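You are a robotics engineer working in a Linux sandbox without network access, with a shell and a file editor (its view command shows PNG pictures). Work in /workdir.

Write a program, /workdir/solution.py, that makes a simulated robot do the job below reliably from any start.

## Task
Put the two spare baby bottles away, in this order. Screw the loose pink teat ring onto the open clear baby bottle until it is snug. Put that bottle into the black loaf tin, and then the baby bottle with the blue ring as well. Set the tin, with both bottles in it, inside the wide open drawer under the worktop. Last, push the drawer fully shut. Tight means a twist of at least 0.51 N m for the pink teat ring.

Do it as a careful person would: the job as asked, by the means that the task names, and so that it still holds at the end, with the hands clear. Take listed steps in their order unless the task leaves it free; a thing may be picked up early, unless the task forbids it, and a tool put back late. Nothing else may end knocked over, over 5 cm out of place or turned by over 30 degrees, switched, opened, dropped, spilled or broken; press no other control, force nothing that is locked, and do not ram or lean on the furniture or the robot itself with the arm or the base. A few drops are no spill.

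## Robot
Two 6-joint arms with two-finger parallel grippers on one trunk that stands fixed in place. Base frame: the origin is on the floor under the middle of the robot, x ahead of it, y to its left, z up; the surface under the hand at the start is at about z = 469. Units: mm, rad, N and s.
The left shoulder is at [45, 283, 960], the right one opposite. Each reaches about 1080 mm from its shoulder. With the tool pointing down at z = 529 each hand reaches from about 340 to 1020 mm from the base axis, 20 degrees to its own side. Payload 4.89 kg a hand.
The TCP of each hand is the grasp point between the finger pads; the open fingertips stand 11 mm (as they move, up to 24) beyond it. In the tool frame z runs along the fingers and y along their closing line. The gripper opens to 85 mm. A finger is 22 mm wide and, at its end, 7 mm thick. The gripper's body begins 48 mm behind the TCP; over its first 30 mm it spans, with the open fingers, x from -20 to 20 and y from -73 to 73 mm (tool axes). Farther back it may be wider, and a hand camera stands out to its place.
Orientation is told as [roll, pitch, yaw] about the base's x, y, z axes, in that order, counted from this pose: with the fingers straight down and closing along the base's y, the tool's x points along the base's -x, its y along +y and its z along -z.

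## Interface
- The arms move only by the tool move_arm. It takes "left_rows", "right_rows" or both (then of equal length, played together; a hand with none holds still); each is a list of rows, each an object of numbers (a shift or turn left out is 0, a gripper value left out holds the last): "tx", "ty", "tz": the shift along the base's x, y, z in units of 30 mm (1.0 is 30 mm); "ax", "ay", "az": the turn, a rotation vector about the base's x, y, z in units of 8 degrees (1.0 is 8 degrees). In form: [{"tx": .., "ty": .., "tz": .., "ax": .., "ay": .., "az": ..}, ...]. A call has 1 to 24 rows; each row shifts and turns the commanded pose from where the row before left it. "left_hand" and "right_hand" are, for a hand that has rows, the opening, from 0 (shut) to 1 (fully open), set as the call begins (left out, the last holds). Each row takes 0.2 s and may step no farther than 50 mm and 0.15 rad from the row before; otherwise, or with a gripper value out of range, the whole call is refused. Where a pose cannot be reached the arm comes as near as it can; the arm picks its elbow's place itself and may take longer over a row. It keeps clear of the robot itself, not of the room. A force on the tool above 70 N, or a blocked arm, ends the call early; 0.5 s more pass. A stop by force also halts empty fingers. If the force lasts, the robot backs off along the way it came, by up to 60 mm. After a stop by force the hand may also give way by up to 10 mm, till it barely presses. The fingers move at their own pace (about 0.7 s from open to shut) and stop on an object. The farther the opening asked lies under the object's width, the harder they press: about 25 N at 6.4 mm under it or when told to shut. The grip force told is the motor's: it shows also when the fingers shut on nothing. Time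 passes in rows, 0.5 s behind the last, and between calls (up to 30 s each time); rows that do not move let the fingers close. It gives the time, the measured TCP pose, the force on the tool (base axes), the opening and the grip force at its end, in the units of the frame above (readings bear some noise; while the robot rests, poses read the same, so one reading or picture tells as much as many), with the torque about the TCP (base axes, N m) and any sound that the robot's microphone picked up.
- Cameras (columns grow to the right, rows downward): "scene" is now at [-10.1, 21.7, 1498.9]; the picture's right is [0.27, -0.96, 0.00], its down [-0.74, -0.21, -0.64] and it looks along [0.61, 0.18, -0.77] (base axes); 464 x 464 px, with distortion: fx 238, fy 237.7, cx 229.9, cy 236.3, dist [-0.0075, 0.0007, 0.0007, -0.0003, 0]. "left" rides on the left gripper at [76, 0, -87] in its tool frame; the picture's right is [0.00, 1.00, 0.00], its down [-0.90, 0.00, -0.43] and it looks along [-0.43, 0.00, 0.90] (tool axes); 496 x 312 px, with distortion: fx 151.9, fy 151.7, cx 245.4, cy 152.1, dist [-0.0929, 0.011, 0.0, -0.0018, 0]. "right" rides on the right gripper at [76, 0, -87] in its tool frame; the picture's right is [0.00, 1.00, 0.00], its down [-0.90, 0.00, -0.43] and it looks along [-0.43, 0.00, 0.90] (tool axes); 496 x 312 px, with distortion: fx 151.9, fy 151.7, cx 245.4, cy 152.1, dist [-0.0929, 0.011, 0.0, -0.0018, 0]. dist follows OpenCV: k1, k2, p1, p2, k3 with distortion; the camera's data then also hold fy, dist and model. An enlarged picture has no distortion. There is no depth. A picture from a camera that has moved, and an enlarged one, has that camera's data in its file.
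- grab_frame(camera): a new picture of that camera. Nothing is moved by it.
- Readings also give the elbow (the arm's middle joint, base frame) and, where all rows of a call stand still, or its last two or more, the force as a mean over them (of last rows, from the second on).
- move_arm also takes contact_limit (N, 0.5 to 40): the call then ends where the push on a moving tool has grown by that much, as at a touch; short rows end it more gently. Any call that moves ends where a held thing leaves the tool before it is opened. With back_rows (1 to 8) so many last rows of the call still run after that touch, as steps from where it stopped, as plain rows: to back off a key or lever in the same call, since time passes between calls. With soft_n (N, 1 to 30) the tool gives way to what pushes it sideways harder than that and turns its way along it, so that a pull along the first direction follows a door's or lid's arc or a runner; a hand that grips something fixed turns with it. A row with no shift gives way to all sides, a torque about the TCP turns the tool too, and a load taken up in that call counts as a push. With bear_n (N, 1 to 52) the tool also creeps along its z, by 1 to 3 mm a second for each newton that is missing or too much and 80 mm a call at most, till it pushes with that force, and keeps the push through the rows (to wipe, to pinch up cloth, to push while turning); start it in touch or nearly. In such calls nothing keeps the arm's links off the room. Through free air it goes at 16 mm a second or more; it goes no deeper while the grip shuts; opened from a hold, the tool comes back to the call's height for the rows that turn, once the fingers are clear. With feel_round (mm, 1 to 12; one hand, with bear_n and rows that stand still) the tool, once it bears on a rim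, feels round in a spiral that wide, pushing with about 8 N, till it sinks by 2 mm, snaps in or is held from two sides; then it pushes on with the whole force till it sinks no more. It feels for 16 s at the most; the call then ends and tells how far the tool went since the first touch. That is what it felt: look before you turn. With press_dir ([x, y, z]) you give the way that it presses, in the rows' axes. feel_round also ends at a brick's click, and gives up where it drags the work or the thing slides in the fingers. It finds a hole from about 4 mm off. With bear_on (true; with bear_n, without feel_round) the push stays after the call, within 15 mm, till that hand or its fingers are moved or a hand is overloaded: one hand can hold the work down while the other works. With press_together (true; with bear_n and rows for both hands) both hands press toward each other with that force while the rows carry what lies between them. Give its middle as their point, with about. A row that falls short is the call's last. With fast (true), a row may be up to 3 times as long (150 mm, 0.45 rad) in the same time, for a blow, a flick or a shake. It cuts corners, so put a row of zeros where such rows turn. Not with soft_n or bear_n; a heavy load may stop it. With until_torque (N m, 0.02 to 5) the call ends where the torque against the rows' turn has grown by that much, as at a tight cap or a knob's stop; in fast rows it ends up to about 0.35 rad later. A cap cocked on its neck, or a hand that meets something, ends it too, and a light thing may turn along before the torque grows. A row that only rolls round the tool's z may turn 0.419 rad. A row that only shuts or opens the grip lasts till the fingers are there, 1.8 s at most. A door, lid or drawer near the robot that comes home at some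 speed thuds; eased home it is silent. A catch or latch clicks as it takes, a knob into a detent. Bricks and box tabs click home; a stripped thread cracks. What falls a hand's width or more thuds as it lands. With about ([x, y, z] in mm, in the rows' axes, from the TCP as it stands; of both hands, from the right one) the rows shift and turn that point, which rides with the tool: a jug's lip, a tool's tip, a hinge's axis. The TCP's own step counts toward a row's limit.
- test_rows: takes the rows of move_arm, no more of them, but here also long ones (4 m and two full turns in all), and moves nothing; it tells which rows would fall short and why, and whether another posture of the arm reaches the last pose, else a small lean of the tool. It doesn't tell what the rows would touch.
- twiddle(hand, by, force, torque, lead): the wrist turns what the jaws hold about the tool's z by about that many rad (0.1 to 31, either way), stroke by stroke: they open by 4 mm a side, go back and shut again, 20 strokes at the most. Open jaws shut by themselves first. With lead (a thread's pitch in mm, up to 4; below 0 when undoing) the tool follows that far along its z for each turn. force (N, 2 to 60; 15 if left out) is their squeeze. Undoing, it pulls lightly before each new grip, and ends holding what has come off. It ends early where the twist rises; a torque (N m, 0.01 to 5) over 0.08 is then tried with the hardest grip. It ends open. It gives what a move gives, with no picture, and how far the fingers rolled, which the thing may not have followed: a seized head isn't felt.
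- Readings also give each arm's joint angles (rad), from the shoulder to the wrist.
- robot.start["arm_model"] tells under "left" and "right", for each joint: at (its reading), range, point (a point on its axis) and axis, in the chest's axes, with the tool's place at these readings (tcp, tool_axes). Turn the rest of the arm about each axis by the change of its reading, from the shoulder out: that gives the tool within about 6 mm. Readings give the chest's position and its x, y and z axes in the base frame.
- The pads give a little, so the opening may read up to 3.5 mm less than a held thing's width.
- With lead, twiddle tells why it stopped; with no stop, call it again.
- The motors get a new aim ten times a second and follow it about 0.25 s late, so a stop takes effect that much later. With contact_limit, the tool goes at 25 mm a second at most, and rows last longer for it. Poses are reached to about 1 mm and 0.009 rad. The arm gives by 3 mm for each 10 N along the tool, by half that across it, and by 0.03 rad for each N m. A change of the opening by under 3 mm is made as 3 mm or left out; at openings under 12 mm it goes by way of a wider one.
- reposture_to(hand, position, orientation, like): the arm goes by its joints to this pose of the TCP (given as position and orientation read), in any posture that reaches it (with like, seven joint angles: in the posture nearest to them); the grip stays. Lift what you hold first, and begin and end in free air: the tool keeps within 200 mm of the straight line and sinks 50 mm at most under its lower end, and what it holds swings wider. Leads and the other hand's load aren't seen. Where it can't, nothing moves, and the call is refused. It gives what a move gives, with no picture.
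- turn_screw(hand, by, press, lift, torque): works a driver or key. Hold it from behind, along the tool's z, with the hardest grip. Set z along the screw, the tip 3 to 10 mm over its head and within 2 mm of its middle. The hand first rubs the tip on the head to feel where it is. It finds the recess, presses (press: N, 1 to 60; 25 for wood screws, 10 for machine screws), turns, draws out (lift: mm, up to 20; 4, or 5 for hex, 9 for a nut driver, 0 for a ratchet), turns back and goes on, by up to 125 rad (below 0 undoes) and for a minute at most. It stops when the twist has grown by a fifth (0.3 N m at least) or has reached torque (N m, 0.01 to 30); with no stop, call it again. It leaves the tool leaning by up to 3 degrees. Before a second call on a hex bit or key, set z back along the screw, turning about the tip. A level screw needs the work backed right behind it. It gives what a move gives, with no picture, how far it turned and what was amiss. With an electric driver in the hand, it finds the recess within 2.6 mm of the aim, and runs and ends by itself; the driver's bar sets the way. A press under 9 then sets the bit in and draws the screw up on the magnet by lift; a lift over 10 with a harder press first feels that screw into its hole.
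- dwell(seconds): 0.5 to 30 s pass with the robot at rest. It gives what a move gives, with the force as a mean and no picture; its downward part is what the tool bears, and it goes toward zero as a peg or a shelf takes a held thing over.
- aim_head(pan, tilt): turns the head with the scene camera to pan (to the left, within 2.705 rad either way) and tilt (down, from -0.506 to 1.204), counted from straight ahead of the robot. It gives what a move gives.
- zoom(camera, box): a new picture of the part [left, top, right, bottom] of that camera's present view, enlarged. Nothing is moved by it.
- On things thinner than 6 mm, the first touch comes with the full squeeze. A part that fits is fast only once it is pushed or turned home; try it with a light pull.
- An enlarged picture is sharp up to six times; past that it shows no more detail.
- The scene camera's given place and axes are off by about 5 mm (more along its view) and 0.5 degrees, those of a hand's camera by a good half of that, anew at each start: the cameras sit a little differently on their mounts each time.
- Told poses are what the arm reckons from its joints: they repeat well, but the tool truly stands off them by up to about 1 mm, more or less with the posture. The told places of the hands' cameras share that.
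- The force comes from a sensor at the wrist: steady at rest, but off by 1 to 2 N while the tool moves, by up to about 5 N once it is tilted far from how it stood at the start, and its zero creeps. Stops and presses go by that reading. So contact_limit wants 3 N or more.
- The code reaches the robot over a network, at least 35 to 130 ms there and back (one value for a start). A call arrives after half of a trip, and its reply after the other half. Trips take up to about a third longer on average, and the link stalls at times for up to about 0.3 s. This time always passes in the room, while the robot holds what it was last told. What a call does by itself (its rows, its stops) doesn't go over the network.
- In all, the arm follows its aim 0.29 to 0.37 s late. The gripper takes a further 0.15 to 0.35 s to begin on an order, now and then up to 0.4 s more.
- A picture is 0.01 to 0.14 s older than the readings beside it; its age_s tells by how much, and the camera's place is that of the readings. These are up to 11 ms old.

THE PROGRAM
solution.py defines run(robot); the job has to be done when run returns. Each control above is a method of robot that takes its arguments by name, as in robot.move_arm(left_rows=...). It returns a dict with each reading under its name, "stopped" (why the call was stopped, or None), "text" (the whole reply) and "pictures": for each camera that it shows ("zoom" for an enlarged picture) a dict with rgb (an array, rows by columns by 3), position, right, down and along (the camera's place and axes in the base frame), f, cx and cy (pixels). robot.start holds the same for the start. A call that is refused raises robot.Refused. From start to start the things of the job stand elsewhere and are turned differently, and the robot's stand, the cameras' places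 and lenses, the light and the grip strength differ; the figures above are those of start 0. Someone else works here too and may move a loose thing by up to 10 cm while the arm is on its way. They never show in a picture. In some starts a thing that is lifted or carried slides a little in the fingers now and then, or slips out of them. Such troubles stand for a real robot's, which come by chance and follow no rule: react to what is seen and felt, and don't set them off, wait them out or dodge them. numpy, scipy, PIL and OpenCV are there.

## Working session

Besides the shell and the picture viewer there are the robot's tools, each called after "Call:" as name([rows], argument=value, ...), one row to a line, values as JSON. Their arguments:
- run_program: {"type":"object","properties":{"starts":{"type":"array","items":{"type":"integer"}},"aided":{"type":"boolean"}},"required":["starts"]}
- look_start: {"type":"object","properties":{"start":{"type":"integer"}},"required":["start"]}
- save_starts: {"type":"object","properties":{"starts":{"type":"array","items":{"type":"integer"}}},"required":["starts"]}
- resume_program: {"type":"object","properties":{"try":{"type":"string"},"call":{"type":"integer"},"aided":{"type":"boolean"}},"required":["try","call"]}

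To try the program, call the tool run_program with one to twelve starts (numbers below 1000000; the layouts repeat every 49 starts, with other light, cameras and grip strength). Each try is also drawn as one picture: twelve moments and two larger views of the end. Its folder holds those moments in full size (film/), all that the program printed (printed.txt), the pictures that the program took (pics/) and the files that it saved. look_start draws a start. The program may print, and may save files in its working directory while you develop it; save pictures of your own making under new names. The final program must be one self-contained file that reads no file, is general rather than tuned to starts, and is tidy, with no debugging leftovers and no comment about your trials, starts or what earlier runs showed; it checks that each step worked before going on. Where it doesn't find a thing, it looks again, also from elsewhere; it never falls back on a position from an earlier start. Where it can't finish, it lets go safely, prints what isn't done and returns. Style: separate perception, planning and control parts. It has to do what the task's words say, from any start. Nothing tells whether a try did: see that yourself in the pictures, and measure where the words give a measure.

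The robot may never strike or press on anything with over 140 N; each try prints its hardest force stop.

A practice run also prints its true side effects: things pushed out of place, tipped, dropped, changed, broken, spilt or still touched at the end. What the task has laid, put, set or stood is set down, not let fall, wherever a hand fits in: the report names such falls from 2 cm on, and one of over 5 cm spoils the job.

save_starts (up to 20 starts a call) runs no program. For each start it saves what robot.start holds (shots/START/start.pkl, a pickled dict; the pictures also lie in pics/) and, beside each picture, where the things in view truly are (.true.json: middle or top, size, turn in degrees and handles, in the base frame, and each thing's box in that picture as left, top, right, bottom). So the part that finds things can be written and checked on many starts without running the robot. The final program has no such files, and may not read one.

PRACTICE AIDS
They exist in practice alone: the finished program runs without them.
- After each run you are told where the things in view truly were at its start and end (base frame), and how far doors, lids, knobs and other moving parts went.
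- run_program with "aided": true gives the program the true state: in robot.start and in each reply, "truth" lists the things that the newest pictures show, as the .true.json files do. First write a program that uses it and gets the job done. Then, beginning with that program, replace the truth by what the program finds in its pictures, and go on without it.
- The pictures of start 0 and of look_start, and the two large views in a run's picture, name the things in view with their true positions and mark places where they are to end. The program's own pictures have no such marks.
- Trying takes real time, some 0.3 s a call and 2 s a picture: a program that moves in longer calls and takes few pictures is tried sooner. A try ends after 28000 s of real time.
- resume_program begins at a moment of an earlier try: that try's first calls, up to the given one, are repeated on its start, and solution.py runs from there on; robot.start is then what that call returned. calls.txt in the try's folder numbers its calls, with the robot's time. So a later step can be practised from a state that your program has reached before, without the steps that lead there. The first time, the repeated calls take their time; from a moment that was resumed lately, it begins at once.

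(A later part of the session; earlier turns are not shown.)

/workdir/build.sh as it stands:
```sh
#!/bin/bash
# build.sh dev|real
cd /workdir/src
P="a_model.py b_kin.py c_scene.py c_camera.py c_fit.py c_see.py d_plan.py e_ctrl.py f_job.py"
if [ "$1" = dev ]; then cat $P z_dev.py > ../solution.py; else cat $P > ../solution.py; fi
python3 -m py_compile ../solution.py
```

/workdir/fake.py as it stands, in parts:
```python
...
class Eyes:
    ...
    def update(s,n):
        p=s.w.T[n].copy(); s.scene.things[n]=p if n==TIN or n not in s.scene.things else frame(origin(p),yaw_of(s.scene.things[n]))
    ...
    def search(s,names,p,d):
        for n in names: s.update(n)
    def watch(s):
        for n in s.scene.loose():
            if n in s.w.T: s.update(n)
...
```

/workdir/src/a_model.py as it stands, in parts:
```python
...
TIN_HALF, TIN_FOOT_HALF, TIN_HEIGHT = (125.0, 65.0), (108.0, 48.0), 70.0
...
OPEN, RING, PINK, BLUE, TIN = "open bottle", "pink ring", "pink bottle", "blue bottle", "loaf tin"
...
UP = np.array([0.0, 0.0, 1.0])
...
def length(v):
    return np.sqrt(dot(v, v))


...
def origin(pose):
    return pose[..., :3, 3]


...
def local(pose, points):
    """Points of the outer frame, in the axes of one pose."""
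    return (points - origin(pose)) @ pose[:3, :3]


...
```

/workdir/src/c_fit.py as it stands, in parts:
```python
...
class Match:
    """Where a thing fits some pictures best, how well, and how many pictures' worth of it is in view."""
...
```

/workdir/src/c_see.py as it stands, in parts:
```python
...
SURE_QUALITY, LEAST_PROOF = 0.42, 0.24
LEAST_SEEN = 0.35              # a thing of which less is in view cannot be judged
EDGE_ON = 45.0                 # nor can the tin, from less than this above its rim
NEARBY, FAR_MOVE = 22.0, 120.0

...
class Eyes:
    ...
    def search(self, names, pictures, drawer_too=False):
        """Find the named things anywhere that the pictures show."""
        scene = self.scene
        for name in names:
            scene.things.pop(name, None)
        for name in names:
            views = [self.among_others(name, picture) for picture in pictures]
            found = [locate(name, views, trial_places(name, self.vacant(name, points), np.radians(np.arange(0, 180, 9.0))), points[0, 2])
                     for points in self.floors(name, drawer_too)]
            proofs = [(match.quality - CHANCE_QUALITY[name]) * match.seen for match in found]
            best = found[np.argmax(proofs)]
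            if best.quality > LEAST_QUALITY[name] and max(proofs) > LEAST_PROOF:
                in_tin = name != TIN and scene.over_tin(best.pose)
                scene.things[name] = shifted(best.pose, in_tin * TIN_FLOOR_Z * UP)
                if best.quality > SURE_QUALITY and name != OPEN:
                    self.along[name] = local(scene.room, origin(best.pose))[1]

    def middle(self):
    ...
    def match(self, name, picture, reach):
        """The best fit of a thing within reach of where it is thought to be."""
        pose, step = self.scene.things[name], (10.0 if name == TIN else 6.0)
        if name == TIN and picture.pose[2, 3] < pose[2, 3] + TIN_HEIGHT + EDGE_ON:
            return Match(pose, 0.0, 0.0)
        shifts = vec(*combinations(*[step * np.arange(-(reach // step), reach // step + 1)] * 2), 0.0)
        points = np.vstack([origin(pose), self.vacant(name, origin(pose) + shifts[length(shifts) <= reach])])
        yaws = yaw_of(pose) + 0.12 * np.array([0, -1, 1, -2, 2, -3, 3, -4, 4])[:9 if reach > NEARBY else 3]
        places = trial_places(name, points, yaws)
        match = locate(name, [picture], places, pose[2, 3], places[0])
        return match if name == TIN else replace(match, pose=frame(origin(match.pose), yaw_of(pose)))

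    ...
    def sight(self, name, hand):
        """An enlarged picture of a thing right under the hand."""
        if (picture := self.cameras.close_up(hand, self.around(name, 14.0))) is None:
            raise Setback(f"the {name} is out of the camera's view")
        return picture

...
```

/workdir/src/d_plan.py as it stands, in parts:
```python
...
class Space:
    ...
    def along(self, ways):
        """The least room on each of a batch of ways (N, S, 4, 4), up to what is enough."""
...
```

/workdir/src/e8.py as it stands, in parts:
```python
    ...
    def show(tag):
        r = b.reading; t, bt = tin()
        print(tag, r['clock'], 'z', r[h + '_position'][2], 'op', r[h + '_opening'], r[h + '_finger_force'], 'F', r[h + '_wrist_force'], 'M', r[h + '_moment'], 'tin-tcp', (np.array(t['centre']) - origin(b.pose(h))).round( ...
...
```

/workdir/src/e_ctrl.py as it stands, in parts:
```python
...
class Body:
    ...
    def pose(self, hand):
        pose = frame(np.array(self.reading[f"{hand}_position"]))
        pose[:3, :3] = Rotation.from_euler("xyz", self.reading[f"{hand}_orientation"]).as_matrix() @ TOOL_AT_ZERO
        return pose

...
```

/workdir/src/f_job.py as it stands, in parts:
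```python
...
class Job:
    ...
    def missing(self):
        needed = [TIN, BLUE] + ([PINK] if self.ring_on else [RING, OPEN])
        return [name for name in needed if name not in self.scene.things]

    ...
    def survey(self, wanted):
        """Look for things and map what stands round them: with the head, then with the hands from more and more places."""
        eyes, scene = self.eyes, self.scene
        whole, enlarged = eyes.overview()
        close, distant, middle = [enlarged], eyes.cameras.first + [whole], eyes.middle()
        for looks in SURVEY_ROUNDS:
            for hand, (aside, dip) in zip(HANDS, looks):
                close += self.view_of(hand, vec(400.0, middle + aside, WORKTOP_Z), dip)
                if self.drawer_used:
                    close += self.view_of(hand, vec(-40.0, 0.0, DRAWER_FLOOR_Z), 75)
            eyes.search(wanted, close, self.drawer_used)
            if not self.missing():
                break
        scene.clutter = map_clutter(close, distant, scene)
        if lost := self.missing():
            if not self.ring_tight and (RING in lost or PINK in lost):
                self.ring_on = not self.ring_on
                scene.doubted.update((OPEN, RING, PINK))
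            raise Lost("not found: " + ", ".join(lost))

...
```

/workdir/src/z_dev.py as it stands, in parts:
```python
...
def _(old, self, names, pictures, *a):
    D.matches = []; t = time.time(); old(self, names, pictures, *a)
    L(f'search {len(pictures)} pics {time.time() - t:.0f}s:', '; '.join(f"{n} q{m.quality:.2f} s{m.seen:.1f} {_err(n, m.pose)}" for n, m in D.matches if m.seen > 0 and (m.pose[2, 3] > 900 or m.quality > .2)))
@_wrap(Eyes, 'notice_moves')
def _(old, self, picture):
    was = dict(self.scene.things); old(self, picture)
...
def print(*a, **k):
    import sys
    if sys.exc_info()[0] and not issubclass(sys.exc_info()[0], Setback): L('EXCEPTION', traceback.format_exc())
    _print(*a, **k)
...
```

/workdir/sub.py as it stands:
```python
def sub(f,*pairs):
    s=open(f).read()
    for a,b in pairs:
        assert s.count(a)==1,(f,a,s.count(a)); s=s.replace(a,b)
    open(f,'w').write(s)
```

View /workdir/view/a.png

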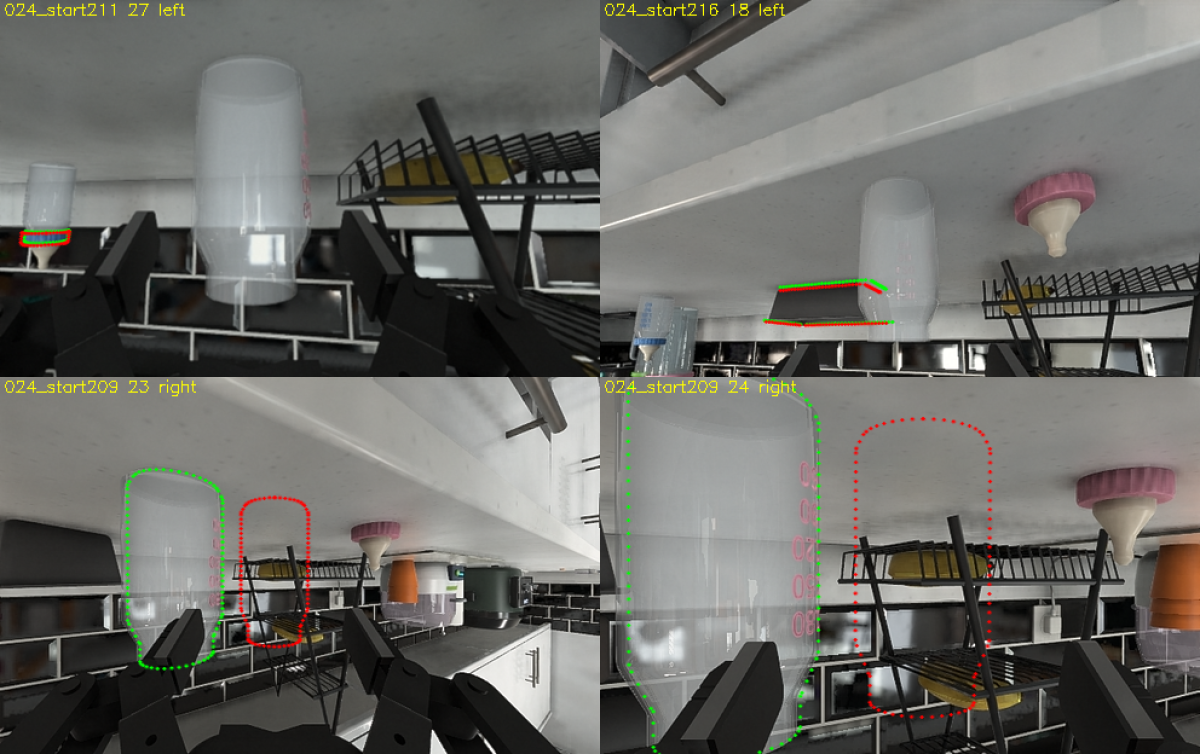

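View /workdir/view/b.png

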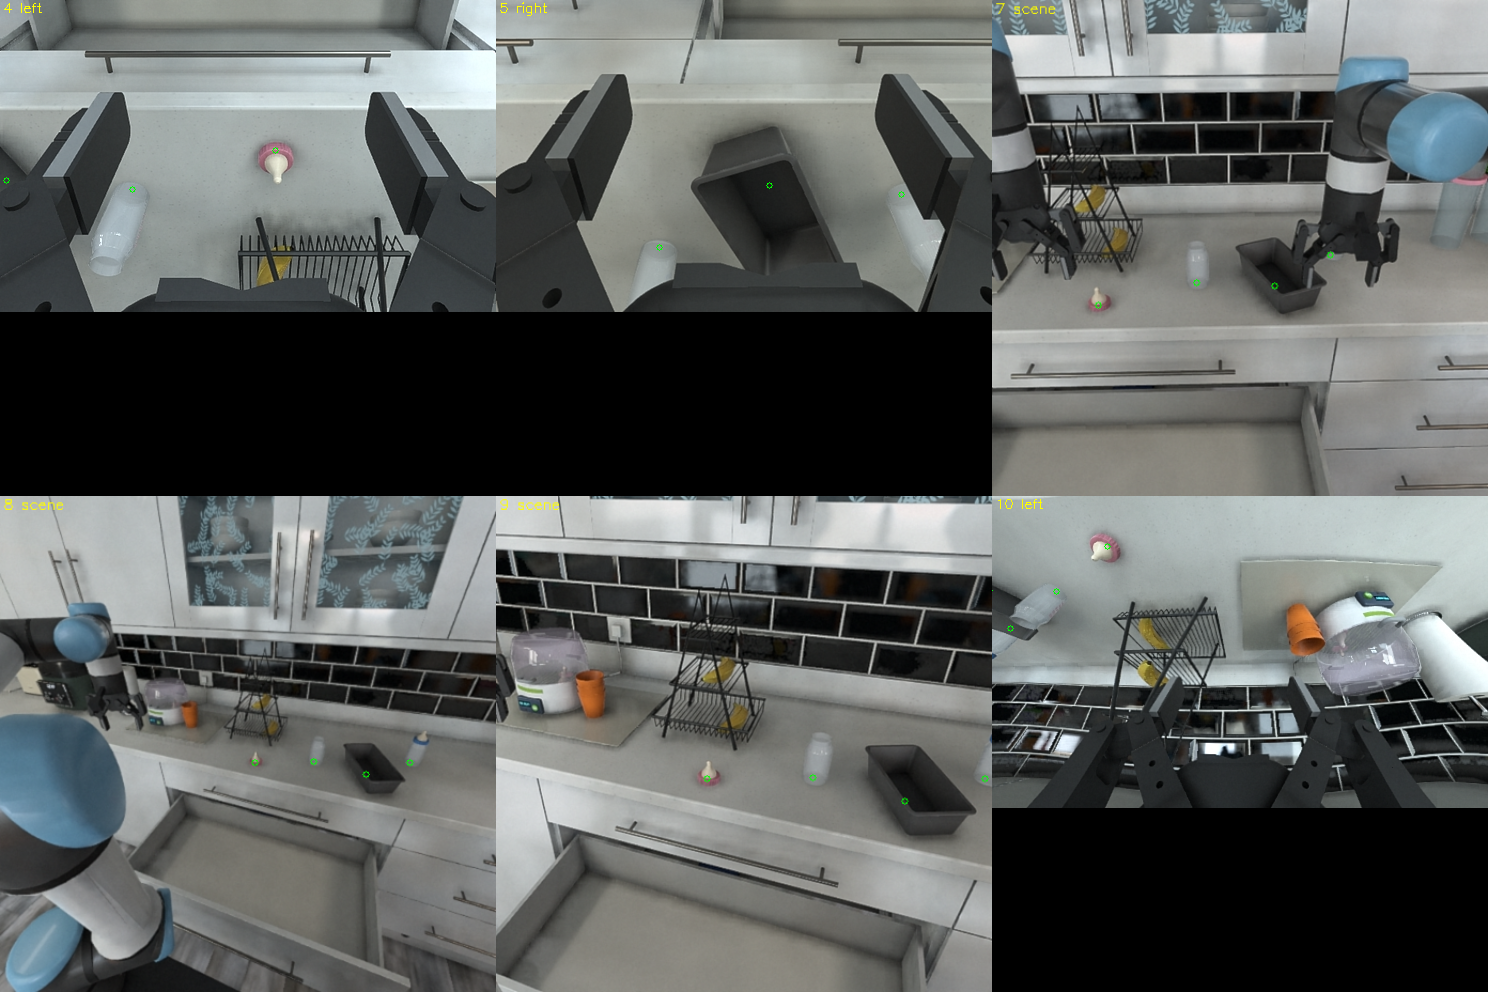

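```bash
cd /workdir && for f in runs/02[34]*/log.txt; do grep search $f | tail -n +2 | sed -E 's/ err [^;]*//g; s/ at \[[^]]*\]//g; s/^.*s: //' ; done | head -40
python3 - <<'E'
from sub import sub
sub('src/c_see.py',
('''        if name == TIN and picture.pose[2, 3] < pose[2, 3] + TIN_HEIGHT + EDGE_ON:
            return Match(pose, 0.0, 0.0)
''','''        sight = origin(picture.pose) - origin(pose) - (name == TIN) * TIN_HEIGHT * UP
        if sight[2] < LEAST_SLOPE * length(sight[:2]):
            return Match(pose, 0.0, 0.0)
'''),
('''EDGE_ON = 45.0                 # nor can the tin, from less than this above its rim
''','''LEAST_SLOPE = 0.24             # nor can one that is seen along a flatter line
SEEN_TWICE = 1.25
'''),
('''        """Find the named things anywhere that the pictures show."""
        scene = self.scene
''','''        """Find the named things anywhere that the pictures show; returns whether each shows in more than one."""
        scene, borne_out = self.scene, []
'''),
('''                if best.quality > SURE_QUALITY and name != OPEN:
                    self.along[name] = local(scene.room, origin(best.pose))[1]
''','''                borne_out.append(best.seen > SEEN_TWICE)
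                if borne_out[-1] and best.quality > SURE_QUALITY and name != OPEN:
                    self.along[name] = local(scene.room, origin(best.pose))[1]
        return sum(borne_out) == len(names)
'''))
sub('src/f_job.py',
('''            eyes.search(wanted, close, self.drawer_used)
            if not self.missing():
                break
''','''            if eyes.search(wanted, close, self.drawer_used):
                break
'''))
sub('src/z_dev.py',
('''t = time.time(); old(self, names, pictures, *a)
''','''t = time.time(); ok = old(self, names, pictures, *a)
'''),
('''if m.seen > 0 and (m.pose[2, 3] > 900 or m.quality > .2)))
''','''if m.seen > 0 and (m.pose[2, 3] > 900 or m.quality > .2)))
    return ok
'''))
sub('fake.py',('''        for n in names: s.update(n)
''','''        for n in names: s.update(n)
        return True
'''))
E
for f in runs/02[34]*/log.txt; do grep search $f | head -1 | sed -E 's/ dz [^;]*//g; s/ at \[[^]]*\]//g; s/^.*s: //' ; done
```

```text
loaf tin q0.62 s3.0; blue bottle q0.53 s1.9; pink ring q0.50 s3.0; open bottle q0.34 s3.0
loaf tin q0.58 s3.0; blue bottle q0.50 s3.0; pink ring q0.48 s3.0; open bottle q0.26 s3.0
loaf tin q0.58 s3.0; blue bottle q0.55 s2.3; pink ring q0.44 s3.0; open bottle q0.20 s3.0
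loaf tin q0.50 s3.0; blue bottle q0.21 s3.0; pink ring q0.49 s3.0; open bottle q0.32 s2.7
loaf tin q0.52 s5.0; blue bottle q0.60 s1.0; pink ring q0.49 s5.0; open bottle q0.29 s4.7
loaf tin q0.61 s2.4; blue bottle q0.62 s2.0; pink ring q0.43 s3.0; open bottle q0.30 s2.6
loaf tin q0.58 s3.0; blue bottle q0.60 s2.0; pink ring q0.51 s3.0; open bottle q0.43 s3.0
pink ring q0.51 s2.2
loaf tin q0.59 s3.0; blue bottle q0.60 s2.0; pink ring q0.49 s2.0; open bottle q0.29 s2.6
loaf tin q0.60 s3.0; blue bottle q0.51 s2.3; pink ring q0.45 s2.5; open bottle q0.24 s3.0
loaf tin q0.52 s2.5; blue bottle q0.54 s2.8; pink ring q0.53 s2.3; open bottle q0.45 s2.9
loaf tin q0.63 s3.0; blue bottle q0.53 s3.0; pink ring q0.39 s2.0; open bottle q0.30 s3.0
loaf tin q0.53 s3.0; blue bottle q0.48 s2.5; pink ring q0.52 s2.4; open bottle q0.40 s3.0
loaf tin q0.48 s2.0; blue bottle q0.56 s1.1; pink ring q0.51 s3.0; open bottle q0.47 s3.0
loaf tin q0.58 s3.0; blue bottle q0.58 s2.7; pink ring q0.51 s3.0; open bottle q0.33 s3.0
loaf tin q0.50 s3.0; blue bottle q0.54 s2.0; pink ring q0.53 s2.0; open bottle q0.46 s3.0
loaf tin q0.54 s3.0; blue bottle q0.56 s3.0; pink ring q0.45 s3.0; open bottle q0.31 s3.0
loaf tin q0.62 s3.0; blue bottle q0.57 s2.6; pink ring q0.52 s2.7; open bottle q0.24 s3.0
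open bottle q0.22 s3.0
loaf tin q0.56 s2.6; blue bottle q0.51 s3.0; pink ring q0.52 s2.8; open bottle q0.40 s3.0
loaf tin q0.46 s2.2; blue bottle q0.52 s3.0; pink ring q0.51 s3.0; open bottle q0.43 s3.0
open bottle q0.36 s3.0
loaf tin q0.62 s3.0; blue bottle q0.58 s2.0; pink ring q0.54 s3.0; open bottle q0.28 s3.0
loaf tin q0.54 s3.0; blue bottle q0.50 s3.0; pink ring q0.51 s3.0; open bottle q0.21 s2.5
loaf tin q0.62 s3.0; blue bottle q0.54 s3.0; pink ring q0.52 s2.0; open bottle q0.24 s3.0
loaf tin q0.50 s2.8; blue bottle q0.59 s2.0; pink ring q0.54 s2.7; open bottle q0.44 s3.0
loaf tin q0.55 s3.0; blue bottle q0.50 s2.2; pink ring q0.52 s3.0; open bottle q0.26 s1.8
loaf tin q0.58 s0.6; blue bottle q0.29 s0.8; pink ring q0.51 s2.9; open bottle q0.36 s1.6
loaf tin q0.58 s1.0; blue bottle q0.57 s1.0; pink ring q0.43 s3.0; open bottle q0.26 s1.4
loaf tin q0.60 s1.3; blue bottle q0.55 s1.9; pink ring q0.48 s2.7; open bottle q0.27 s2.0
loaf tin q0.64 s0.8; blue bottle q0.43 s1.0; pink ring q0.46 s2.0; open bottle q0.27 s1.7
loaf tin q0.57 s1.9; blue bottle q0.57 s2.5; pink ring q0.48 s2.3; open bottle q0.25 s1.1
loaf tin q0.59 s1.4; blue bottle q0.54 s1.5; pink ring q0.46 s2.6; open bottle q0.41 s1.0
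loaf tin q0.60 s1.1; blue bottle q0.47 s2.0; pink ring q0.42 s3.0; open bottle q0.23 s1.3
loaf tin q0.62 s1.5; blue bottle q0.59 s1.0; pink ring q0.49 s2.0; open bottle q0.52 s1.0
loaf tin q0.59 s2.1; blue bottle q0.47 s2.0; pink ring q0.40 s3.0; open bottle q0.32 s1.6
loaf tin q0.54 s1.3; blue bottle q0.53 s1.4; pink ring q0.45 s1.5; open bottle q0.39 s1.0
loaf tin q0.60 s1.6 err 3.5; blue bottle q0.49 s1.0 err 1114.3; pink ring q0.48 s2.9 err 1.9; open bottle q0.51 s1.1 err 4.6
loaf tin q0.62 s0.7 err 4.6; blue bottle q0.52 s2.1 err 7.0; pink ring q0.49 s2.4 err 2.1; open bottle q0.49 s1.2 err 4.7
loaf tin q0.58 s1.6 err 2.5; blue bottle q0.55 s1.0 err 3.4; pink ring q0.51 s2.6 err 2.6; open bottle q0.49 s1.0 err 6.8
loaf tin q0.64 s1.6 err 6.4; blue bottle q0.54 s1.6 err 6.3; pink ring q0.47 s2.4; open bottle q0.33 s1.0 err 6.8
loaf tin q0.59 s1.1 err 5.6; blue bottle q0.56 s1.0 err 3.4; pink ring q0.49 s2.0 err 2.2; open bottle q0.26 s1.3 err 9.8
loaf tin q0.61 s2.2 err 2.8; blue bottle q0.57 s1.0 err 9.5; pink ring q0.50 s2.0 err 3.4; open bottle q0.52 s1.1 err 7.0
loaf tin q0.60 s2.5 err 5.9; blue bottle q0.54 s1.0 err 6.0; pink ring q0.46 s3.0; open bottle q0.43 s1.4 err 4.7
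loaf tin q0.55 s1.3 err 2.7; blue bottle q0.51 s2.3 err 5.9; pink ring q0.49 s3.0 err 1.7; open bottle q0.21 s1.4 err 11.9
loaf tin q0.57 s1.0 err 5.2; blue bottle q0.51 s1.0 err 8.3; pink ring q0.48 s3.0 err 3.2; open bottle q0.29 s1.7 err 4.4
loaf tin q0.65 s0.8 err 2.2; blue bottle q0.55 s2.0 err 1.0; pink ring q0.49 s2.0 err 1.7; open bottle q0.23 s1.2 err 2.5
loaf tin q0.59 s1.5 err 2.1; blue bottle q0.55 s2.0 err 5.6; pink ring q0.48 s3.0 err 2.2; open bottle q0.46 s1.3 err 7.1
loaf tin q0.59 s1.2 err 2.3; blue bottle q0.48 s0.7 err 1077.9; pink ring q0.45 s2.9; open bottle q0.39 s0.6 err 368.3
```

```bash
cd /workdir && python3 - <<'E'
from sub import sub
sub('src/c_see.py',
('''                if borne_out[-1] and best.quality > SURE_QUALITY and name != OPEN:
''','''                if (borne_out[-1] or name == TIN) and best.quality > SURE_QUALITY and name != OPEN:
'''))
E
./build.sh dev && python3 -c "
print([l+245 for l in (26,27,28,29,30,31,33,38,39,41,42,43)])"
(OMP_NUM_THREADS=1 OPENBLAS_NUM_THREADS=1 MM=16 HM=hm71.pkl nohup python3 fake.py 1 $(seq 0 48) > /tmp/jit1.txt 2>&1 &) ; sleep 1; echo started
```

```text
[271, 272, 273, 274, 275, 276, 278, 283, 284, 286, 287, 288]
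started
```

Call:
run_program(starts=[271,272,273,274,275,276,278,283,284,286,287,288], aided=true)

```text
start 271: the program ran to its end; ended at 513 s after 239 calls; force stops 0; side effects: none; picture: runs/025_start271/film.png
truly, at the start (base frame, mm): pink baby bottle middle [973.0, 60.0, 966.0], turned 47.0 degrees; chilled milk bottle middle [815.0, -194.0, 966.0], turned -32.0 degrees; loaf tin middle [1029.0, -212.0, 945.0], turned 74.0 degrees; wide middle drawer inside top [540.0, 130.0, 469.0], turned -90.0 degrees; wide middle drawer middle [473.0, 130.0, 519.0], slid to 420.0 (shut 0.0, open 420.0); blue teat ring middle [815.0, -194.0, 1037.0], turned -32.0 degrees; pink teat ring middle [770.0, 190.0, 935.0], turned -90.0 degrees
truly, at the end (base frame, mm): pink baby bottle middle [965.0, 143.0, 529.0], turned -21.0 degrees; chilled milk bottle middle [846.0, 110.0, 529.0], turned -91.0 degrees; loaf tin middle [907.0, 126.0, 504.0], turned 15.0 degrees; wide middle drawer middle [893.0, 130.0, 519.0], slid to -0.0 (shut 0.0, open 420.0)
truly, parts that move: wide middle drawer slides from 0 (shut) to 420 (open) mm: 420 at the start, -0 to 420 on the way, -0 at the end; wide top drawer slides from 0 (shut) to 420 (open) mm: 0 at the start, 0 to 0 on the way, 0 at the end
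Done.
clock 513 cpu 65 pics 76

start 272: the program ran to its end; ended at 465 s after 217 calls; force stops 0; side effects: none; picture: runs/025_start272/film.png
truly, at the start (base frame, mm): pink baby bottle middle [840.0, -154.0, 966.0], turned 3.0 degrees; chilled milk bottle middle [1061.0, -248.0, 966.0], turned -151.0 degrees; loaf tin middle [787.0, -339.0, 945.0], turned 85.0 degrees; wide middle drawer inside top [590.0, 180.0, 469.0], turned -90.0 degrees; wide middle drawer middle [523.0, 180.0, 519.0], slid to 420.0 (shut 0.0, open 420.0); pink teat ring middle [820.0, 240.0, 935.0], turned -90.0 degrees
truly, at the end (base frame, mm): pink baby bottle middle [920.0, 239.0, 529.0], turned -5.0 degrees; chilled milk bottle middle [887.0, 120.0, 529.0], turned -160.0 degrees; loaf tin middle [905.0, 182.0, 504.0], turned 75.0 degrees; wide middle drawer middle [943.0, 180.0, 519.0], slid to -0.0 (shut 0.0, open 420.0)
truly, parts that move: wide middle drawer slides from 0 (shut) to 420 (open) mm: 420 at the start, -0 to 420 on the way, -0 at the end; wide top drawer slides from 0 (shut) to 420 (open) mm: 0 at the start, 0 to 0 on the way, 0 at the end
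Setback: the open bottle is not where it was
Done.
clock 465 cpu 66 pics 72

start 273: the program ran to its end; ended at 470 s after 221 calls; force stops 0; side effects: none; picture: runs/025_start273/film.png
truly, at the start (base frame, mm): pink baby bottle middle [767.0, 153.0, 966.0], turned 179.0 degrees; loaf tin top [1030.0, -60.0, 914.0], turned -15.0 degrees; chilled milk bottle middle [784.0, -283.0, 966.0], turned -144.0 degrees; loaf tin middle [1030.0, -60.0, 945.0], turned -15.0 degrees; wide middle drawer inside top [540.0, 180.0, 469.0], turned -90.0 degrees; wide middle drawer middle [473.0, 180.0, 519.0], slid to 420.0 (shut 0.0, open 420.0); blue teat ring middle [784.0, -283.0, 1037.0], turned -144.0 degrees; pink teat ring middle [770.0, 240.0, 935.0], turned -90.0 degrees
truly, at the end (base frame, mm): pink baby bottle middle [962.0, 177.0, 529.0], turned -158.0 degrees; chilled milk bottle middle [834.0, 178.0, 529.0], turned -114.0 degrees; loaf tin middle [899.0, 180.0, 504.0], turned 0.0 degrees; wide middle drawer middle [893.0, 180.0, 519.0], slid to -0.0 (shut 0.0, open 420.0)
truly, parts that move: wide middle drawer slides from 0 (shut) to 420 (open) mm: 420 at the start, -0 to 420 on the way, -0 at the end; wide top drawer slides from 0 (shut) to 420 (open) mm: 0 at the start, 0 to 0 on the way, 0 at the end
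Setback: the open bottle is not where it was
Done.
clock 470 cpu 72 pics 72

start 274: the program ran to its end; ended at 445 s after 210 calls; force stops 0; side effects: none; picture: runs/025_start274/film.png
truly, at the start (base frame, mm): pink baby bottle middle [717.0, 82.0, 966.0], turned -43.0 degrees; chilled milk bottle middle [744.0, -317.0, 966.0], turned 47.0 degrees; loaf tin middle [1061.0, -186.0, 945.0], turned -70.0 degrees; wide middle drawer inside top [540.0, 130.0, 469.0], turned -90.0 degrees; wide middle drawer middle [473.0, 130.0, 519.0], slid to 420.0 (shut 0.0, open 420.0); pink teat ring middle [770.0, 190.0, 935.0], turned -90.0 degrees; banana middle [1004.0, 233.0, 1087.0]; wire fruit stand middle [1010.0, 265.0, 1106.0], turned -90.0 degrees
truly, at the end (base frame, mm): pink baby bottle middle [846.0, 129.0, 529.0], turned 32.0 degrees; chilled milk bottle middle [970.0, 128.0, 529.0], turned 117.0 degrees; loaf tin middle [906.0, 130.0, 504.0], turned 0.0 degrees; wide middle drawer middle [893.0, 130.0, 519.0], slid to -0.0 (shut 0.0, open 420.0)
truly, parts that move: wide middle drawer slides from 0 (shut) to 420 (open) mm: 420 at the start, -0 to 420 on the way, -0 at the end; wide top drawer slides from 0 (shut) to 420 (open) mm: 0 at the start, 0 to 0 on the way, 0 at the end
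Done.
clock 445 cpu 51 pics 67

start 275: the program ran to its end; ended at 527 s after 242 calls; force stops 0; side effects: none; picture: runs/025_start275/film.png
truly, at the start (base frame, mm): pink baby bottle middle [868.0, 18.0, 966.0], turned 171.0 degrees; loaf tin top [860.0, -108.0, 914.0], turned -179.0 degrees; chilled milk bottle middle [1092.0, -271.0, 966.0], turned 118.0 degrees; loaf tin middle [860.0, -108.0, 945.0], turned -179.0 degrees; wide middle drawer inside top [540.0, 180.0, 469.0], turned -90.0 degrees; wide middle drawer middle [473.0, 180.0, 519.0], slid to 420.0 (shut 0.0, open 420.0); pink teat ring middle [770.0, 240.0, 935.0], turned -90.0 degrees
truly, at the end (base frame, mm): pink baby bottle middle [959.0, 179.0, 529.0], turned -140.0 degrees; chilled milk bottle middle [829.0, 175.0, 529.0], turned 117.0 degrees; loaf tin middle [898.0, 180.0, 504.0], turned -179.0 degrees; wide middle drawer middle [893.0, 180.0, 519.0], slid to -0.0 (shut 0.0, open 420.0)
truly, parts that move: wide middle drawer slides from 0 (shut) to 420 (open) mm: 420 at the start, -0 to 420 on the way, -0 at the end; wide top drawer slides from 0 (shut) to 420 (open) mm: 0 at the start, 0 to 0 on the way, 0 at the end
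Setback: the open bottle slipped out of the fingers
Done.
clock 527 cpu 75 pics 78

start 276: the program ran to its end; ended at 490 s after 237 calls; force stops 0; side effects: none; picture: runs/025_start276/film.png
truly, at the start (base frame, mm): pink baby bottle middle [863.0, 14.0, 966.0], turned 100.0 degrees; loaf tin top [921.0, -140.0, 914.0], turned 12.0 degrees; chilled milk bottle middle [989.0, -297.0, 966.0], turned -179.0 degrees; loaf tin middle [921.0, -140.0, 945.0], turned 12.0 degrees; wide middle drawer inside top [590.0, 180.0, 469.0], turned -90.0 degrees; wide middle drawer middle [523.0, 180.0, 519.0], slid to 420.0 (shut 0.0, open 420.0)
truly, at the end (base frame, mm): pink baby bottle middle [1014.0, 138.0, 529.0], turned 70.0 degrees; chilled milk bottle middle [892.0, 105.0, 529.0], turned 139.0 degrees; loaf tin middle [955.0, 120.0, 504.0], turned 15.0 degrees; wide middle drawer middle [943.0, 180.0, 519.0], slid to -0.0 (shut 0.0, open 420.0)
truly, parts that move: wide middle drawer slides from 0 (shut) to 420 (open) mm: 420 at the start, -0 to 420 on the way, -0 at the end; wide top drawer slides from 0 (shut) to 420 (open) mm: 0 at the start, 0 to 0 on the way, 0 at the end
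Done.
clock 490 cpu 64 pics 76

start 278: the program ran to its end; ended at 450 s after 213 calls; force stops 0; side effects: none; picture: runs/025_start278/film.png
truly, at the start (base frame, mm): pink baby bottle middle [768.0, -27.0, 966.0], turned -9.0 degrees; loaf tin top [778.0, -296.0, 914.0], turned -92.0 degrees; chilled milk bottle middle [1017.0, -259.0, 966.0], turned -122.0 degrees; loaf tin middle [778.0, -296.0, 945.0], turned -92.0 degrees; wide middle drawer inside top [540.0, 180.0, 469.0], turned -90.0 degrees; wide middle drawer middle [473.0, 180.0, 519.0], slid to 420.0 (shut 0.0, open 420.0)
truly, at the end (base frame, mm): pink baby bottle middle [827.0, 243.0, 529.0], turned -9.0 degrees; chilled milk bottle middle [828.0, 120.0, 529.0], turned -119.0 degrees; loaf tin middle [829.0, 182.0, 504.0], turned -90.0 degrees; wide middle drawer middle [893.0, 180.0, 519.0], slid to -0.0 (shut 0.0, open 420.0)
truly, parts that move: wide middle drawer slides from 0 (shut) to 420 (open) mm: 420 at the start, -0 to 420 on the way, -0 at the end; wide top drawer slides from 0 (shut) to 420 (open) mm: 0 at the start, 0 to 0 on the way, 0 at the end
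Done.
clock 450 cpu 64 pics 67

start 283: the program ran to its end; ended at 569 s after 268 calls; force stops 0; side effects: none; picture: runs/025_start283/film.png
truly, at the start (base frame, mm): pink baby bottle middle [832.0, 200.0, 966.0], turned -162.0 degrees; loaf tin top [1011.0, 41.0, 914.0], turned 89.0 degrees; chilled milk bottle middle [880.0, -225.0, 966.0], turned -69.0 degrees; loaf tin middle [1011.0, 41.0, 945.0], turned 89.0 degrees; wide middle drawer inside top [540.0, 230.0, 469.0], turned -90.0 degrees; wide middle drawer middle [473.0, 230.0, 519.0], slid to 420.0 (shut 0.0, open 420.0); pink teat ring middle [770.0, 290.0, 935.0], turned -90.0 degrees
truly, at the end (base frame, mm): pink baby bottle middle [845.0, 227.0, 529.0], turned -86.0 degrees; chilled milk bottle middle [972.0, 227.0, 529.0], turned 42.0 degrees; loaf tin middle [907.0, 228.0, 504.0], turned 180.0 degrees; wide middle drawer middle [893.0, 230.0, 519.0], slid to -0.0 (shut 0.0, open 420.0)
truly, parts that move: wide middle drawer slides from 0 (shut) to 420 (open) mm: 420 at the start, -0 to 420 on the way, -0 at the end; steriliser lid turns from 0 (shut) to 88 (open) degrees: -0 at the start, -0 to -0 on the way, -0 at the end; steriliser start button slides from 0 (shut) to 3 (open) mm: -0 at the start, -0 to -0 on the way, -0 at the end; wide top drawer slides from 0 (shut) to 420 (open) mm: 0 at the start, 0 to 0 on the way, 0 at the end
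Setback: the ring has slid in the fingers
Setback: the loaf tin is not where it was
Done.
clock 568 cpu 89 pics 84

start 284: the program ran to its end; ended at 515 s after 244 calls; force stops 0; side effects: none; picture: runs/025_start284/film.png
truly, at the start (base frame, mm): pink baby bottle middle [859.0, -51.0, 966.0], turned 18.0 degrees; chilled milk bottle middle [756.0, -188.0, 966.0], turned -78.0 degrees; loaf tin middle [994.0, -231.0, 945.0], turned -144.0 degrees; wide middle drawer inside top [540.0, 130.0, 469.0], turned -90.0 degrees; wide middle drawer middle [473.0, 130.0, 519.0], slid to 420.0 (shut 0.0, open 420.0); blue teat ring middle [756.0, -188.0, 1037.0], turned -78.0 degrees
truly, at the end (base frame, mm): pink baby bottle middle [963.0, 145.0, 529.0], turned -20.0 degrees; chilled milk bottle middle [842.0, 111.0, 529.0], turned -129.0 degrees; loaf tin middle [905.0, 127.0, 504.0], turned -165.0 degrees; wide middle drawer middle [893.0, 130.0, 519.0], slid to -0.0 (shut 0.0, open 420.0)
truly, parts that move: wide middle drawer slides from 0 (shut) to 420 (open) mm: 420 at the start, -0 to 420 on the way, -0 at the end; wide top drawer slides from 0 (shut) to 420 (open) mm: 0 at the start, 0 to 0 on the way, 0 at the end
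Setback: the open bottle is not where it was
Done.
clock 515 cpu 78 pics 81

start 286: the program ran to its end; ended at 528 s after 237 calls; force stops 0; side effects: none; picture: runs/025_start286/film.png
truly, at the start (base frame, mm): pink baby bottle middle [834.0, 194.0, 966.0], turned -158.0 degrees; chilled milk bottle middle [1011.0, -218.0, 966.0], turned 123.0 degrees; loaf tin middle [1021.0, 32.0, 945.0], turned 134.0 degrees; wide middle drawer inside top [540.0, 230.0, 469.0], turned -90.0 degrees; wide middle drawer middle [473.0, 230.0, 519.0], slid to 420.0 (shut 0.0, open 420.0); pink teat ring middle [770.0, 290.0, 935.0], turned -90.0 degrees
truly, at the end (base frame, mm): pink baby bottle middle [978.0, 295.0, 529.0], turned -179.0 degrees; chilled milk bottle middle [978.0, 172.0, 529.0], turned 107.0 degrees; loaf tin middle [979.0, 233.0, 504.0], turned 90.0 degrees; wide middle drawer middle [893.0, 230.0, 519.0], slid to -0.0 (shut 0.0, open 420.0)
truly, parts that move: wide middle drawer slides from 0 (shut) to 420 (open) mm: 420 at the start, -0 to 420 on the way, -0 at the end; wide top drawer slides from 0 (shut) to 420 (open) mm: 0 at the start, 0 to 0 on the way, 0 at the end
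Done.
clock 528 cpu 75 pics 76

start 287: the program ran to its end; ended at 422 s after 191 calls; force stops 0; side effects: none; picture: runs/025_start287/film.png
truly, at the start (base frame, mm): pink baby bottle middle [737.0, 11.0, 966.0], turned -152.0 degrees; chilled milk bottle middle [860.0, -282.0, 966.0], turned 22.0 degrees; loaf tin middle [945.0, 57.0, 945.0], turned 75.0 degrees; wide middle drawer inside top [540.0, 230.0, 469.0], turned -90.0 degrees; wide middle drawer middle [473.0, 230.0, 519.0], slid to 420.0 (shut 0.0, open 420.0); blue teat ring middle [860.0, -282.0, 1037.0], turned 22.0 degrees; pink teat ring middle [770.0, 290.0, 935.0], turned -90.0 degrees
truly, at the end (base frame, mm): pink baby bottle middle [970.0, 210.0, 529.0], turned 121.0 degrees; chilled milk bottle middle [842.0, 236.0, 529.0], turned -67.0 degrees; loaf tin middle [907.0, 225.0, 504.0], turned -15.0 degrees; wide middle drawer middle [893.0, 230.0, 519.0], slid to -0.0 (shut 0.0, open 420.0)
truly, parts that move: wide middle drawer slides from 0 (shut) to 420 (open) mm: 420 at the start, -0 to 420 on the way, -0 at the end; wide top drawer slides from 0 (shut) to 420 (open) mm: 0 at the start, 0 to 0 on the way, 0 at the end
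Done.
clock 422 cpu 58 pics 60

start 288: the program ran to its end; ended at 476 s after 230 calls; force stops 0; side effects: none; picture: runs/025_start288/film.png
truly, at the start (base frame, mm): pink baby bottle middle [808.0, -152.0, 966.0], turned 98.0 degrees; chilled milk bottle middle [843.0, -298.0, 966.0], turned 6.0 degrees; loaf tin middle [1005.0, 38.0, 945.0], turned 92.0 degrees; wide middle drawer inside top [590.0, 180.0, 469.0], turned -90.0 degrees; wide middle drawer middle [523.0, 180.0, 519.0], slid to 420.0 (shut 0.0, open 420.0); pink teat ring middle [820.0, 240.0, 935.0], turned -90.0 degrees
truly, at the end (base frame, mm): pink baby bottle middle [1009.0, 136.0, 529.0], turned 52.0 degrees; chilled milk bottle middle [888.0, 103.0, 529.0], turned -40.0 degrees; loaf tin middle [951.0, 118.0, 504.0], turned 15.0 degrees; wide middle drawer middle [943.0, 180.0, 519.0], slid to -0.0 (shut 0.0, open 420.0)
truly, parts that move: wide middle drawer slides from 0 (shut) to 420 (open) mm: 420 at the start, -0 to 420 on the way, -0 at the end; wide top drawer slides from 0 (shut) to 420 (open) mm: 0 at the start, 0 to 0 on the way, 0 at the end
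Done.
clock 476 cpu 71 pics 76
```

```bash
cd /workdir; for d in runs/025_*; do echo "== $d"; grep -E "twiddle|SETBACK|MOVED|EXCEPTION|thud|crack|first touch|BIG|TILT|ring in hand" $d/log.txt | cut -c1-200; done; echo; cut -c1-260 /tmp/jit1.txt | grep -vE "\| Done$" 
```

```text
== runs/025_start271
   4.1 search 3 pics 25s: loaf tin q0.27 s1.3 err 795.6 dz 0 yaw -72.6 BIG; blue bottle q0.28 s2.0 err 869.6 dz 0 BIG; pink ring q0.49 s2.0 err 2.9 dz 0; open bottle q0.55 s1.2 err 7.2 dz 0
 168.5 ring in hand [-0.   0.1  0. ] slid -2.6 err 1.2 dz 0
 212.0 twiddle left [769.4, 50.3, 1034.9] [0.0, 0.5, 0.6] 63.8 0.2 ['fingers rolled: 4.381', 'strokes: 4', 'stopped: the twist at the wrist rose to the torque asked for']
== runs/025_start272
  54.2 MOVED p14 left open bottle [27. 41.  0.] err 0.8 dz 0
  54.2 SETBACK the open bottle is not where it was
 185.0 ring in hand [ 0.9 -0.1  0. ] slid -2.6 err 1.1 dz -0
 227.8 twiddle left [799.6, 104.9, 1035.4] [0.3, -0.1, 0.6] 64.8 0.1 ['fingers rolled: 4.59', 'strokes: 4', 'stopped: the twist at the wrist rose to the torque asked for']
== runs/025_start273
  67.2 MOVED p14 right open bottle [ 11. -52.   0.] err 0.6 dz 0
  67.2 SETBACK the open bottle is not where it was
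 145.9 ring in hand [ 0.6 -0.8  0. ] slid -1.9 err 0.5 dz 0
 187.2 twiddle left [777.7, 103.6, 1035.5] [0.1, 0.0, -0.3] 64.7 0.0 ['fingers rolled: 4.206', 'strokes: 4', 'stopped: the twist at the wrist rose to the torque asked for']
== runs/025_start274
   3.9 search 3 pics 14s: loaf tin q0.35 s0.7 err 1075.1 dz 0 yaw 11.9 BIG; blue bottle q0.59 s1.3 err 3.0 dz 0; pink ring q0.51 s2.0 err 2.0 dz 0; open bottle q0.32 s1.8 err 4.8 dz 0
 114.7 ring in hand [0.5 0.1 0. ] slid -1.7 err 1.5 dz -0
 158.1 twiddle left [717.7, 80.8, 1034.9] [0.5, -0.9, -0.3] 64.8 0.1 ['fingers rolled: 4.416', 'strokes: 4', 'stopped: the twist at the wrist rose to the torque asked for']
== runs/025_start275
   3.9 search 3 pics 13s: loaf tin q0.61 s1.3 err 2.4 dz 0 yaw 2.2; blue bottle q0.38 s1.1 err 1012.4 dz 0 BIG; pink ring q0.50 s2.0 err 0.5 dz 0; open bottle q0.45 s1.2 err 5.2 dz 0
  53.8 MOVED p14 left blue bottle [ 20. -25.   0.] err 30.2 dz 0 BIG
  65.6 MOVED p17 scene blue bottle [-25.  26.   0.] err 8.6 dz 0
  71.2 SETBACK the open bottle slipped out of the fingers
 226.8 ring in hand [ 0.3 -0.6 -0. ] slid -3.9 err 1.9 dz -1
 249.2 move_arm left [790.1, 101.7, 1037.0] [10.9, 9.1, 8.2] 51.2 27.1 ['the left tool went since the first touch: [-0.4, -4.0, -5.1]']
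 285.7 twiddle left [792.3, 105.3, 1036.7] [0.2, 0.3, 0.2] 64.8 0.1 ['fingers rolled: 4.189', 'strokes: 4', 'stopped: the twist at the wrist rose to the torque asked for']
== runs/025_start276
 161.7 ring in hand [0.4 0.2 0. ] slid -1.7 err 0.6 dz -0
 203.6 twiddle left [796.6, 102.2, 1035.3] [-0.4, 0.1, 0.3] 65.9 0.1 ['fingers rolled: 4.538', 'strokes: 4', 'stopped: the twist at the wrist rose to the torque asked for']
== runs/025_start278
 163.7 ring in hand [ 0.6  0.3 -0. ] slid -1.9 err 2.3 dz -1
 174.2 move_arm left [771.3, 53.5, 1036.1] [0.6, -0.4, 1.0] 52.0 27.8 ['the left tool went since the first touch: [0.6, -0.6, -7.7]', 'stopped in row 2 (left hand): it sank and bears again, or is held
 208.8 twiddle left [769.8, 53.1, 1035.3] [0.1, 0.4, 0.2] 65.2 0.0 ['fingers rolled: 4.643', 'strokes: 4', 'stopped: the twist at the wrist rose to the torque asked for']
== runs/025_start283
 165.6 ring in hand [ 3.2 -2.7 -0. ] slid -7.5 err 4.7 dz -5
 165.6 SETBACK the ring has slid in the fingers
 268.3 ring in hand [0.3 0.  0. ] slid -1.3 err 1.1 dz 0
 309.5 twiddle left [833.5, 197.6, 1035.8] [0.3, 1.0, 0.2] 64.8 0.0 ['fingers rolled: 4.538', 'strokes: 4', 'stopped: the twist at the wrist rose to the torque asked for']
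 340.9 MOVED p53 left loaf tin [-34.  48.   0.] err 1.0 dz 0 yaw 0.0
 340.9 SETBACK the loaf tin is not where it was
== runs/025_start284
 107.3 MOVED p23 right open bottle [-46. -39.   0.] err 3.9 dz 0
 107.3 SETBACK the open bottle is not where it was
 187.0 ring in hand [-0.4 -0.3  0. ] slid -1.6 err 1.0 dz -0
 228.8 twiddle left [730.1, -12.3, 1035.4] [0.4, -0.3, -0.1] 64.8 0.0 ['fingers rolled: 4.677', 'strokes: 4', 'stopped: the twist at the wrist rose to the torque asked for']
== runs/025_start286
   4.2 search 3 pics 25s: loaf tin q0.62 s1.0 err 2.8 dz 0 yaw -0.7; blue bottle q0.46 s0.5 err 1032.5 dz 0 BIG; pink ring q0.49 s2.5 err 0.5 dz 0; open bottle q0.51 s1.0 err 2.3 dz 0
 180.2 ring in hand [ 0.1 -0.6  0. ] slid -2.1 err 1.0 dz -0
 221.6 twiddle left [794.6, 154.6, 1036.1] [-0.7, -0.3, 0.2] 64.8 0.1 ['fingers rolled: 4.241', 'strokes: 4', 'stopped: the twist at the wrist rose to the torque asked for']
== runs/025_start287
 135.2 ring in hand [ 1.  -0.1 -0. ] slid -2.4 err 1.8 dz -0
 148.1 move_arm left [736.2, 10.4, 1037.8] [-0.3, 0.0, 0.8] 51.9 36.3 ['the left tool went since the first touch: [1.4, -0.5, -7.4]', 'stopped in row 2 (left hand): it sank and bears again, or is held
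 181.3 twiddle left [736.3, 10.5, 1034.6] [0.5, 0.6, 0.7] 64.7 0.1 ['fingers rolled: 4.276', 'strokes: 4', 'stopped: the twist at the wrist rose to the torque asked for']
== runs/025_start288
 159.1 ring in hand [ 0.9 -0.8  0. ] slid -2.3 err 1.5 dz 0
 200.4 twiddle left [816.0, 129.0, 1034.7] [-0.1, 0.1, 0.2] 65.3 0.0 ['fingers rolled: 3.805', 'strokes: 4', 'stopped: the twist at the wrist rose to the torque asked for']

0 18s T396 c147 Ll Lr ob:lp35r27 J:loaf tin ob:lp35r9 ob:rp25r19 pr:lp90r19 pb:lp75r35 bb:rp60r35 lt:rp77r20 | Setback: there is no way to carry the open bottle / Done
7 31s T380 c136 Ll Lr ob:rp25r35 J:open bottle ob:rp25r35 pr:lp90r35 lt:rp47r35 pb:rp45r35 bb:rp60r35 lt:rp77r20 | Setback: the open bottle is not where it was / Done
8 81s T401 c150 Ll Lr ob:lp35r35 J:open bottle ob:lp35r35 ob:rp25r35 pr:lp90r35 lt:rp77r35 pb:rp60r35 bb:rp60r35 lt:rp77r20 | Setback: the open bottle is not where it was / Done
12 22s T377 c135 Ll Lr ob:rp45r35 J:open bottle ob:rp45r23 ob:rp25r35 pr:lp90r35 pb:rp60r35 bb:rp75r35 lt:rp77r20 | Setback: the open bottle is not where it was / Done
14 35s T374 c136 Ll Lr ob:lp35r35 J:open bottle ob:rp35r35 ob:rp25r35 pr:lp90r35 pb:rp75r35 bb:rp60r35 lt:rp77r20 | Setback: the open bottle is not where it was / Done
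15 18s T381 c137 Ll Lr ob:rp45r34 ob:rp25r35 pr:lp90r35 pb:rp60r35 bb:rp30r26 J:blue bottle bb:rp60r35 lt:rp77r20 | Setback: the blue bottle is not where it was / Done
16 36s T414 c153 Ll Lr ob:rp35r26 J:open bottle ob:lp35r35 ob:rp25r34 pr:lp90r35 lt:rp77r35 pb:rp45r35 bb:rp75r35 lt:rp77r19 | Setback: the open bottle is not where it was / Done
17 46s T376 c147 Ll Lr ob:rp55r25 J:open bottle ob:rp55r30 ob:lp25r34 pr:rp90r31 lt:rp65r33 pb:rp45r35 bb:rp60r35 lt:rp77r20 | Setback: the open bottle is not where it was / Done
18 25s T400 c154 Ll Lr ob:rp35r32 ob:lp25r34 J:pink ring pr:rp90r35 ob:lp25r34 pr:rp90r35 pb:rp90r35 bb:rp45r35 lt:rp77r20 | Setback: the pink ring is not where it was / Done
19 51s T420 c161 Ll Lr ob:lp35r35 J:pink ring ob:lp35r35 ob:rp25r33 pr:lp90r35 lt:rp65r35 pb:lp60r35 bb:rp45r35 lt:rp77r20 | Setback: there is no way to carry the open bottle / Done
20 46s T429 c162 Ll Lr ob:lp35r35 J:pink ring ob:lp35r35 ob:rp25r35 pr:lp90r33 lt:rp70r35 pb:rp45r35 bb:rp60r35 lt:rp77r20 | Setback: there is no way to carry the open bottle / Done
21 30s T417 c151 Ll Lr J:pink ring Ll Lr ob:lp25r4 ob:rp25r35 pr:lp90r35 lt:rp77r35 pb:rp45r35 bb:rp60r35 lt:rp77r20 | Setback: no hand can move the open bottle / Setback: no hand can move the open bottle / Setback: no hand can move the open bottle / Done
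22 37s T250 c79 Ll Lr ob:rp35r35 J:loaf tin ob:rp25r35 pr:lp90r14 Ll Lr Ll Lr Ll Lr Ll Lr | Setback: no hand can draw the tin near / Setback: no hand can draw the tin near / Setback: no hand can draw the tin near / Setback: no hand can draw the tin near / Setb
23 35s T347 c133 Ll Lr ob:rp45r35 J:open bottle ob:rp35r35 ob:lp25r35 pr:rp90r35 pb:rp45r35 bb:rp60r35 lt:rp77r20 | Setback: the open bottle is not where it was / Done
34 31s T384 c137 Ll Lr ob:rp35r35 ob:rp25r34 pr:lp90r35 lt:rp46r35 J:loaf tin pb:rp45r35 bb:rp45r35 lt:rp77r20 | Setback: the loaf tin is not where it was / Done
36 27s T250 c80 Ll Lr ob:rp35r31 J:loaf tin ob:rp25r35 pr:lp90r14 Ll Lr Ll Lr Ll Lr Ll Lr | Setback: no hand can draw the tin near / Setback: no hand can draw the tin near / Setback: no hand can draw the tin near / Setback: no hand can draw the tin near / Setb
42 35s T376 c137 Ll Lr ob:rp25r35 J:open bottle ob:lp35r35 ob:rp25r35 pr:lp90r35 pb:lp60r35 bb:rp45r35 lt:lp77r20 | Setback: the open bottle is not where it was / Done
47 23s T373 c134 Ll Lr ob:lp35r21 J:open bottle ob:lp35r35 ob:rp25r35 pr:lp90r35 pb:rp75r34 bb:rp75r35 lt:rp77r20 | Setback: the open bottle is not where it was / Done
48 27s T376 c136 Ll Lr ob:rp25r35 J:open bottle ob:lp35r35 ob:rp25r35 pr:lp90r35 pb:lp45r35 bb:rp60r35 lt:lp77r20 | Setback: the open bottle is not where it was / Done
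```

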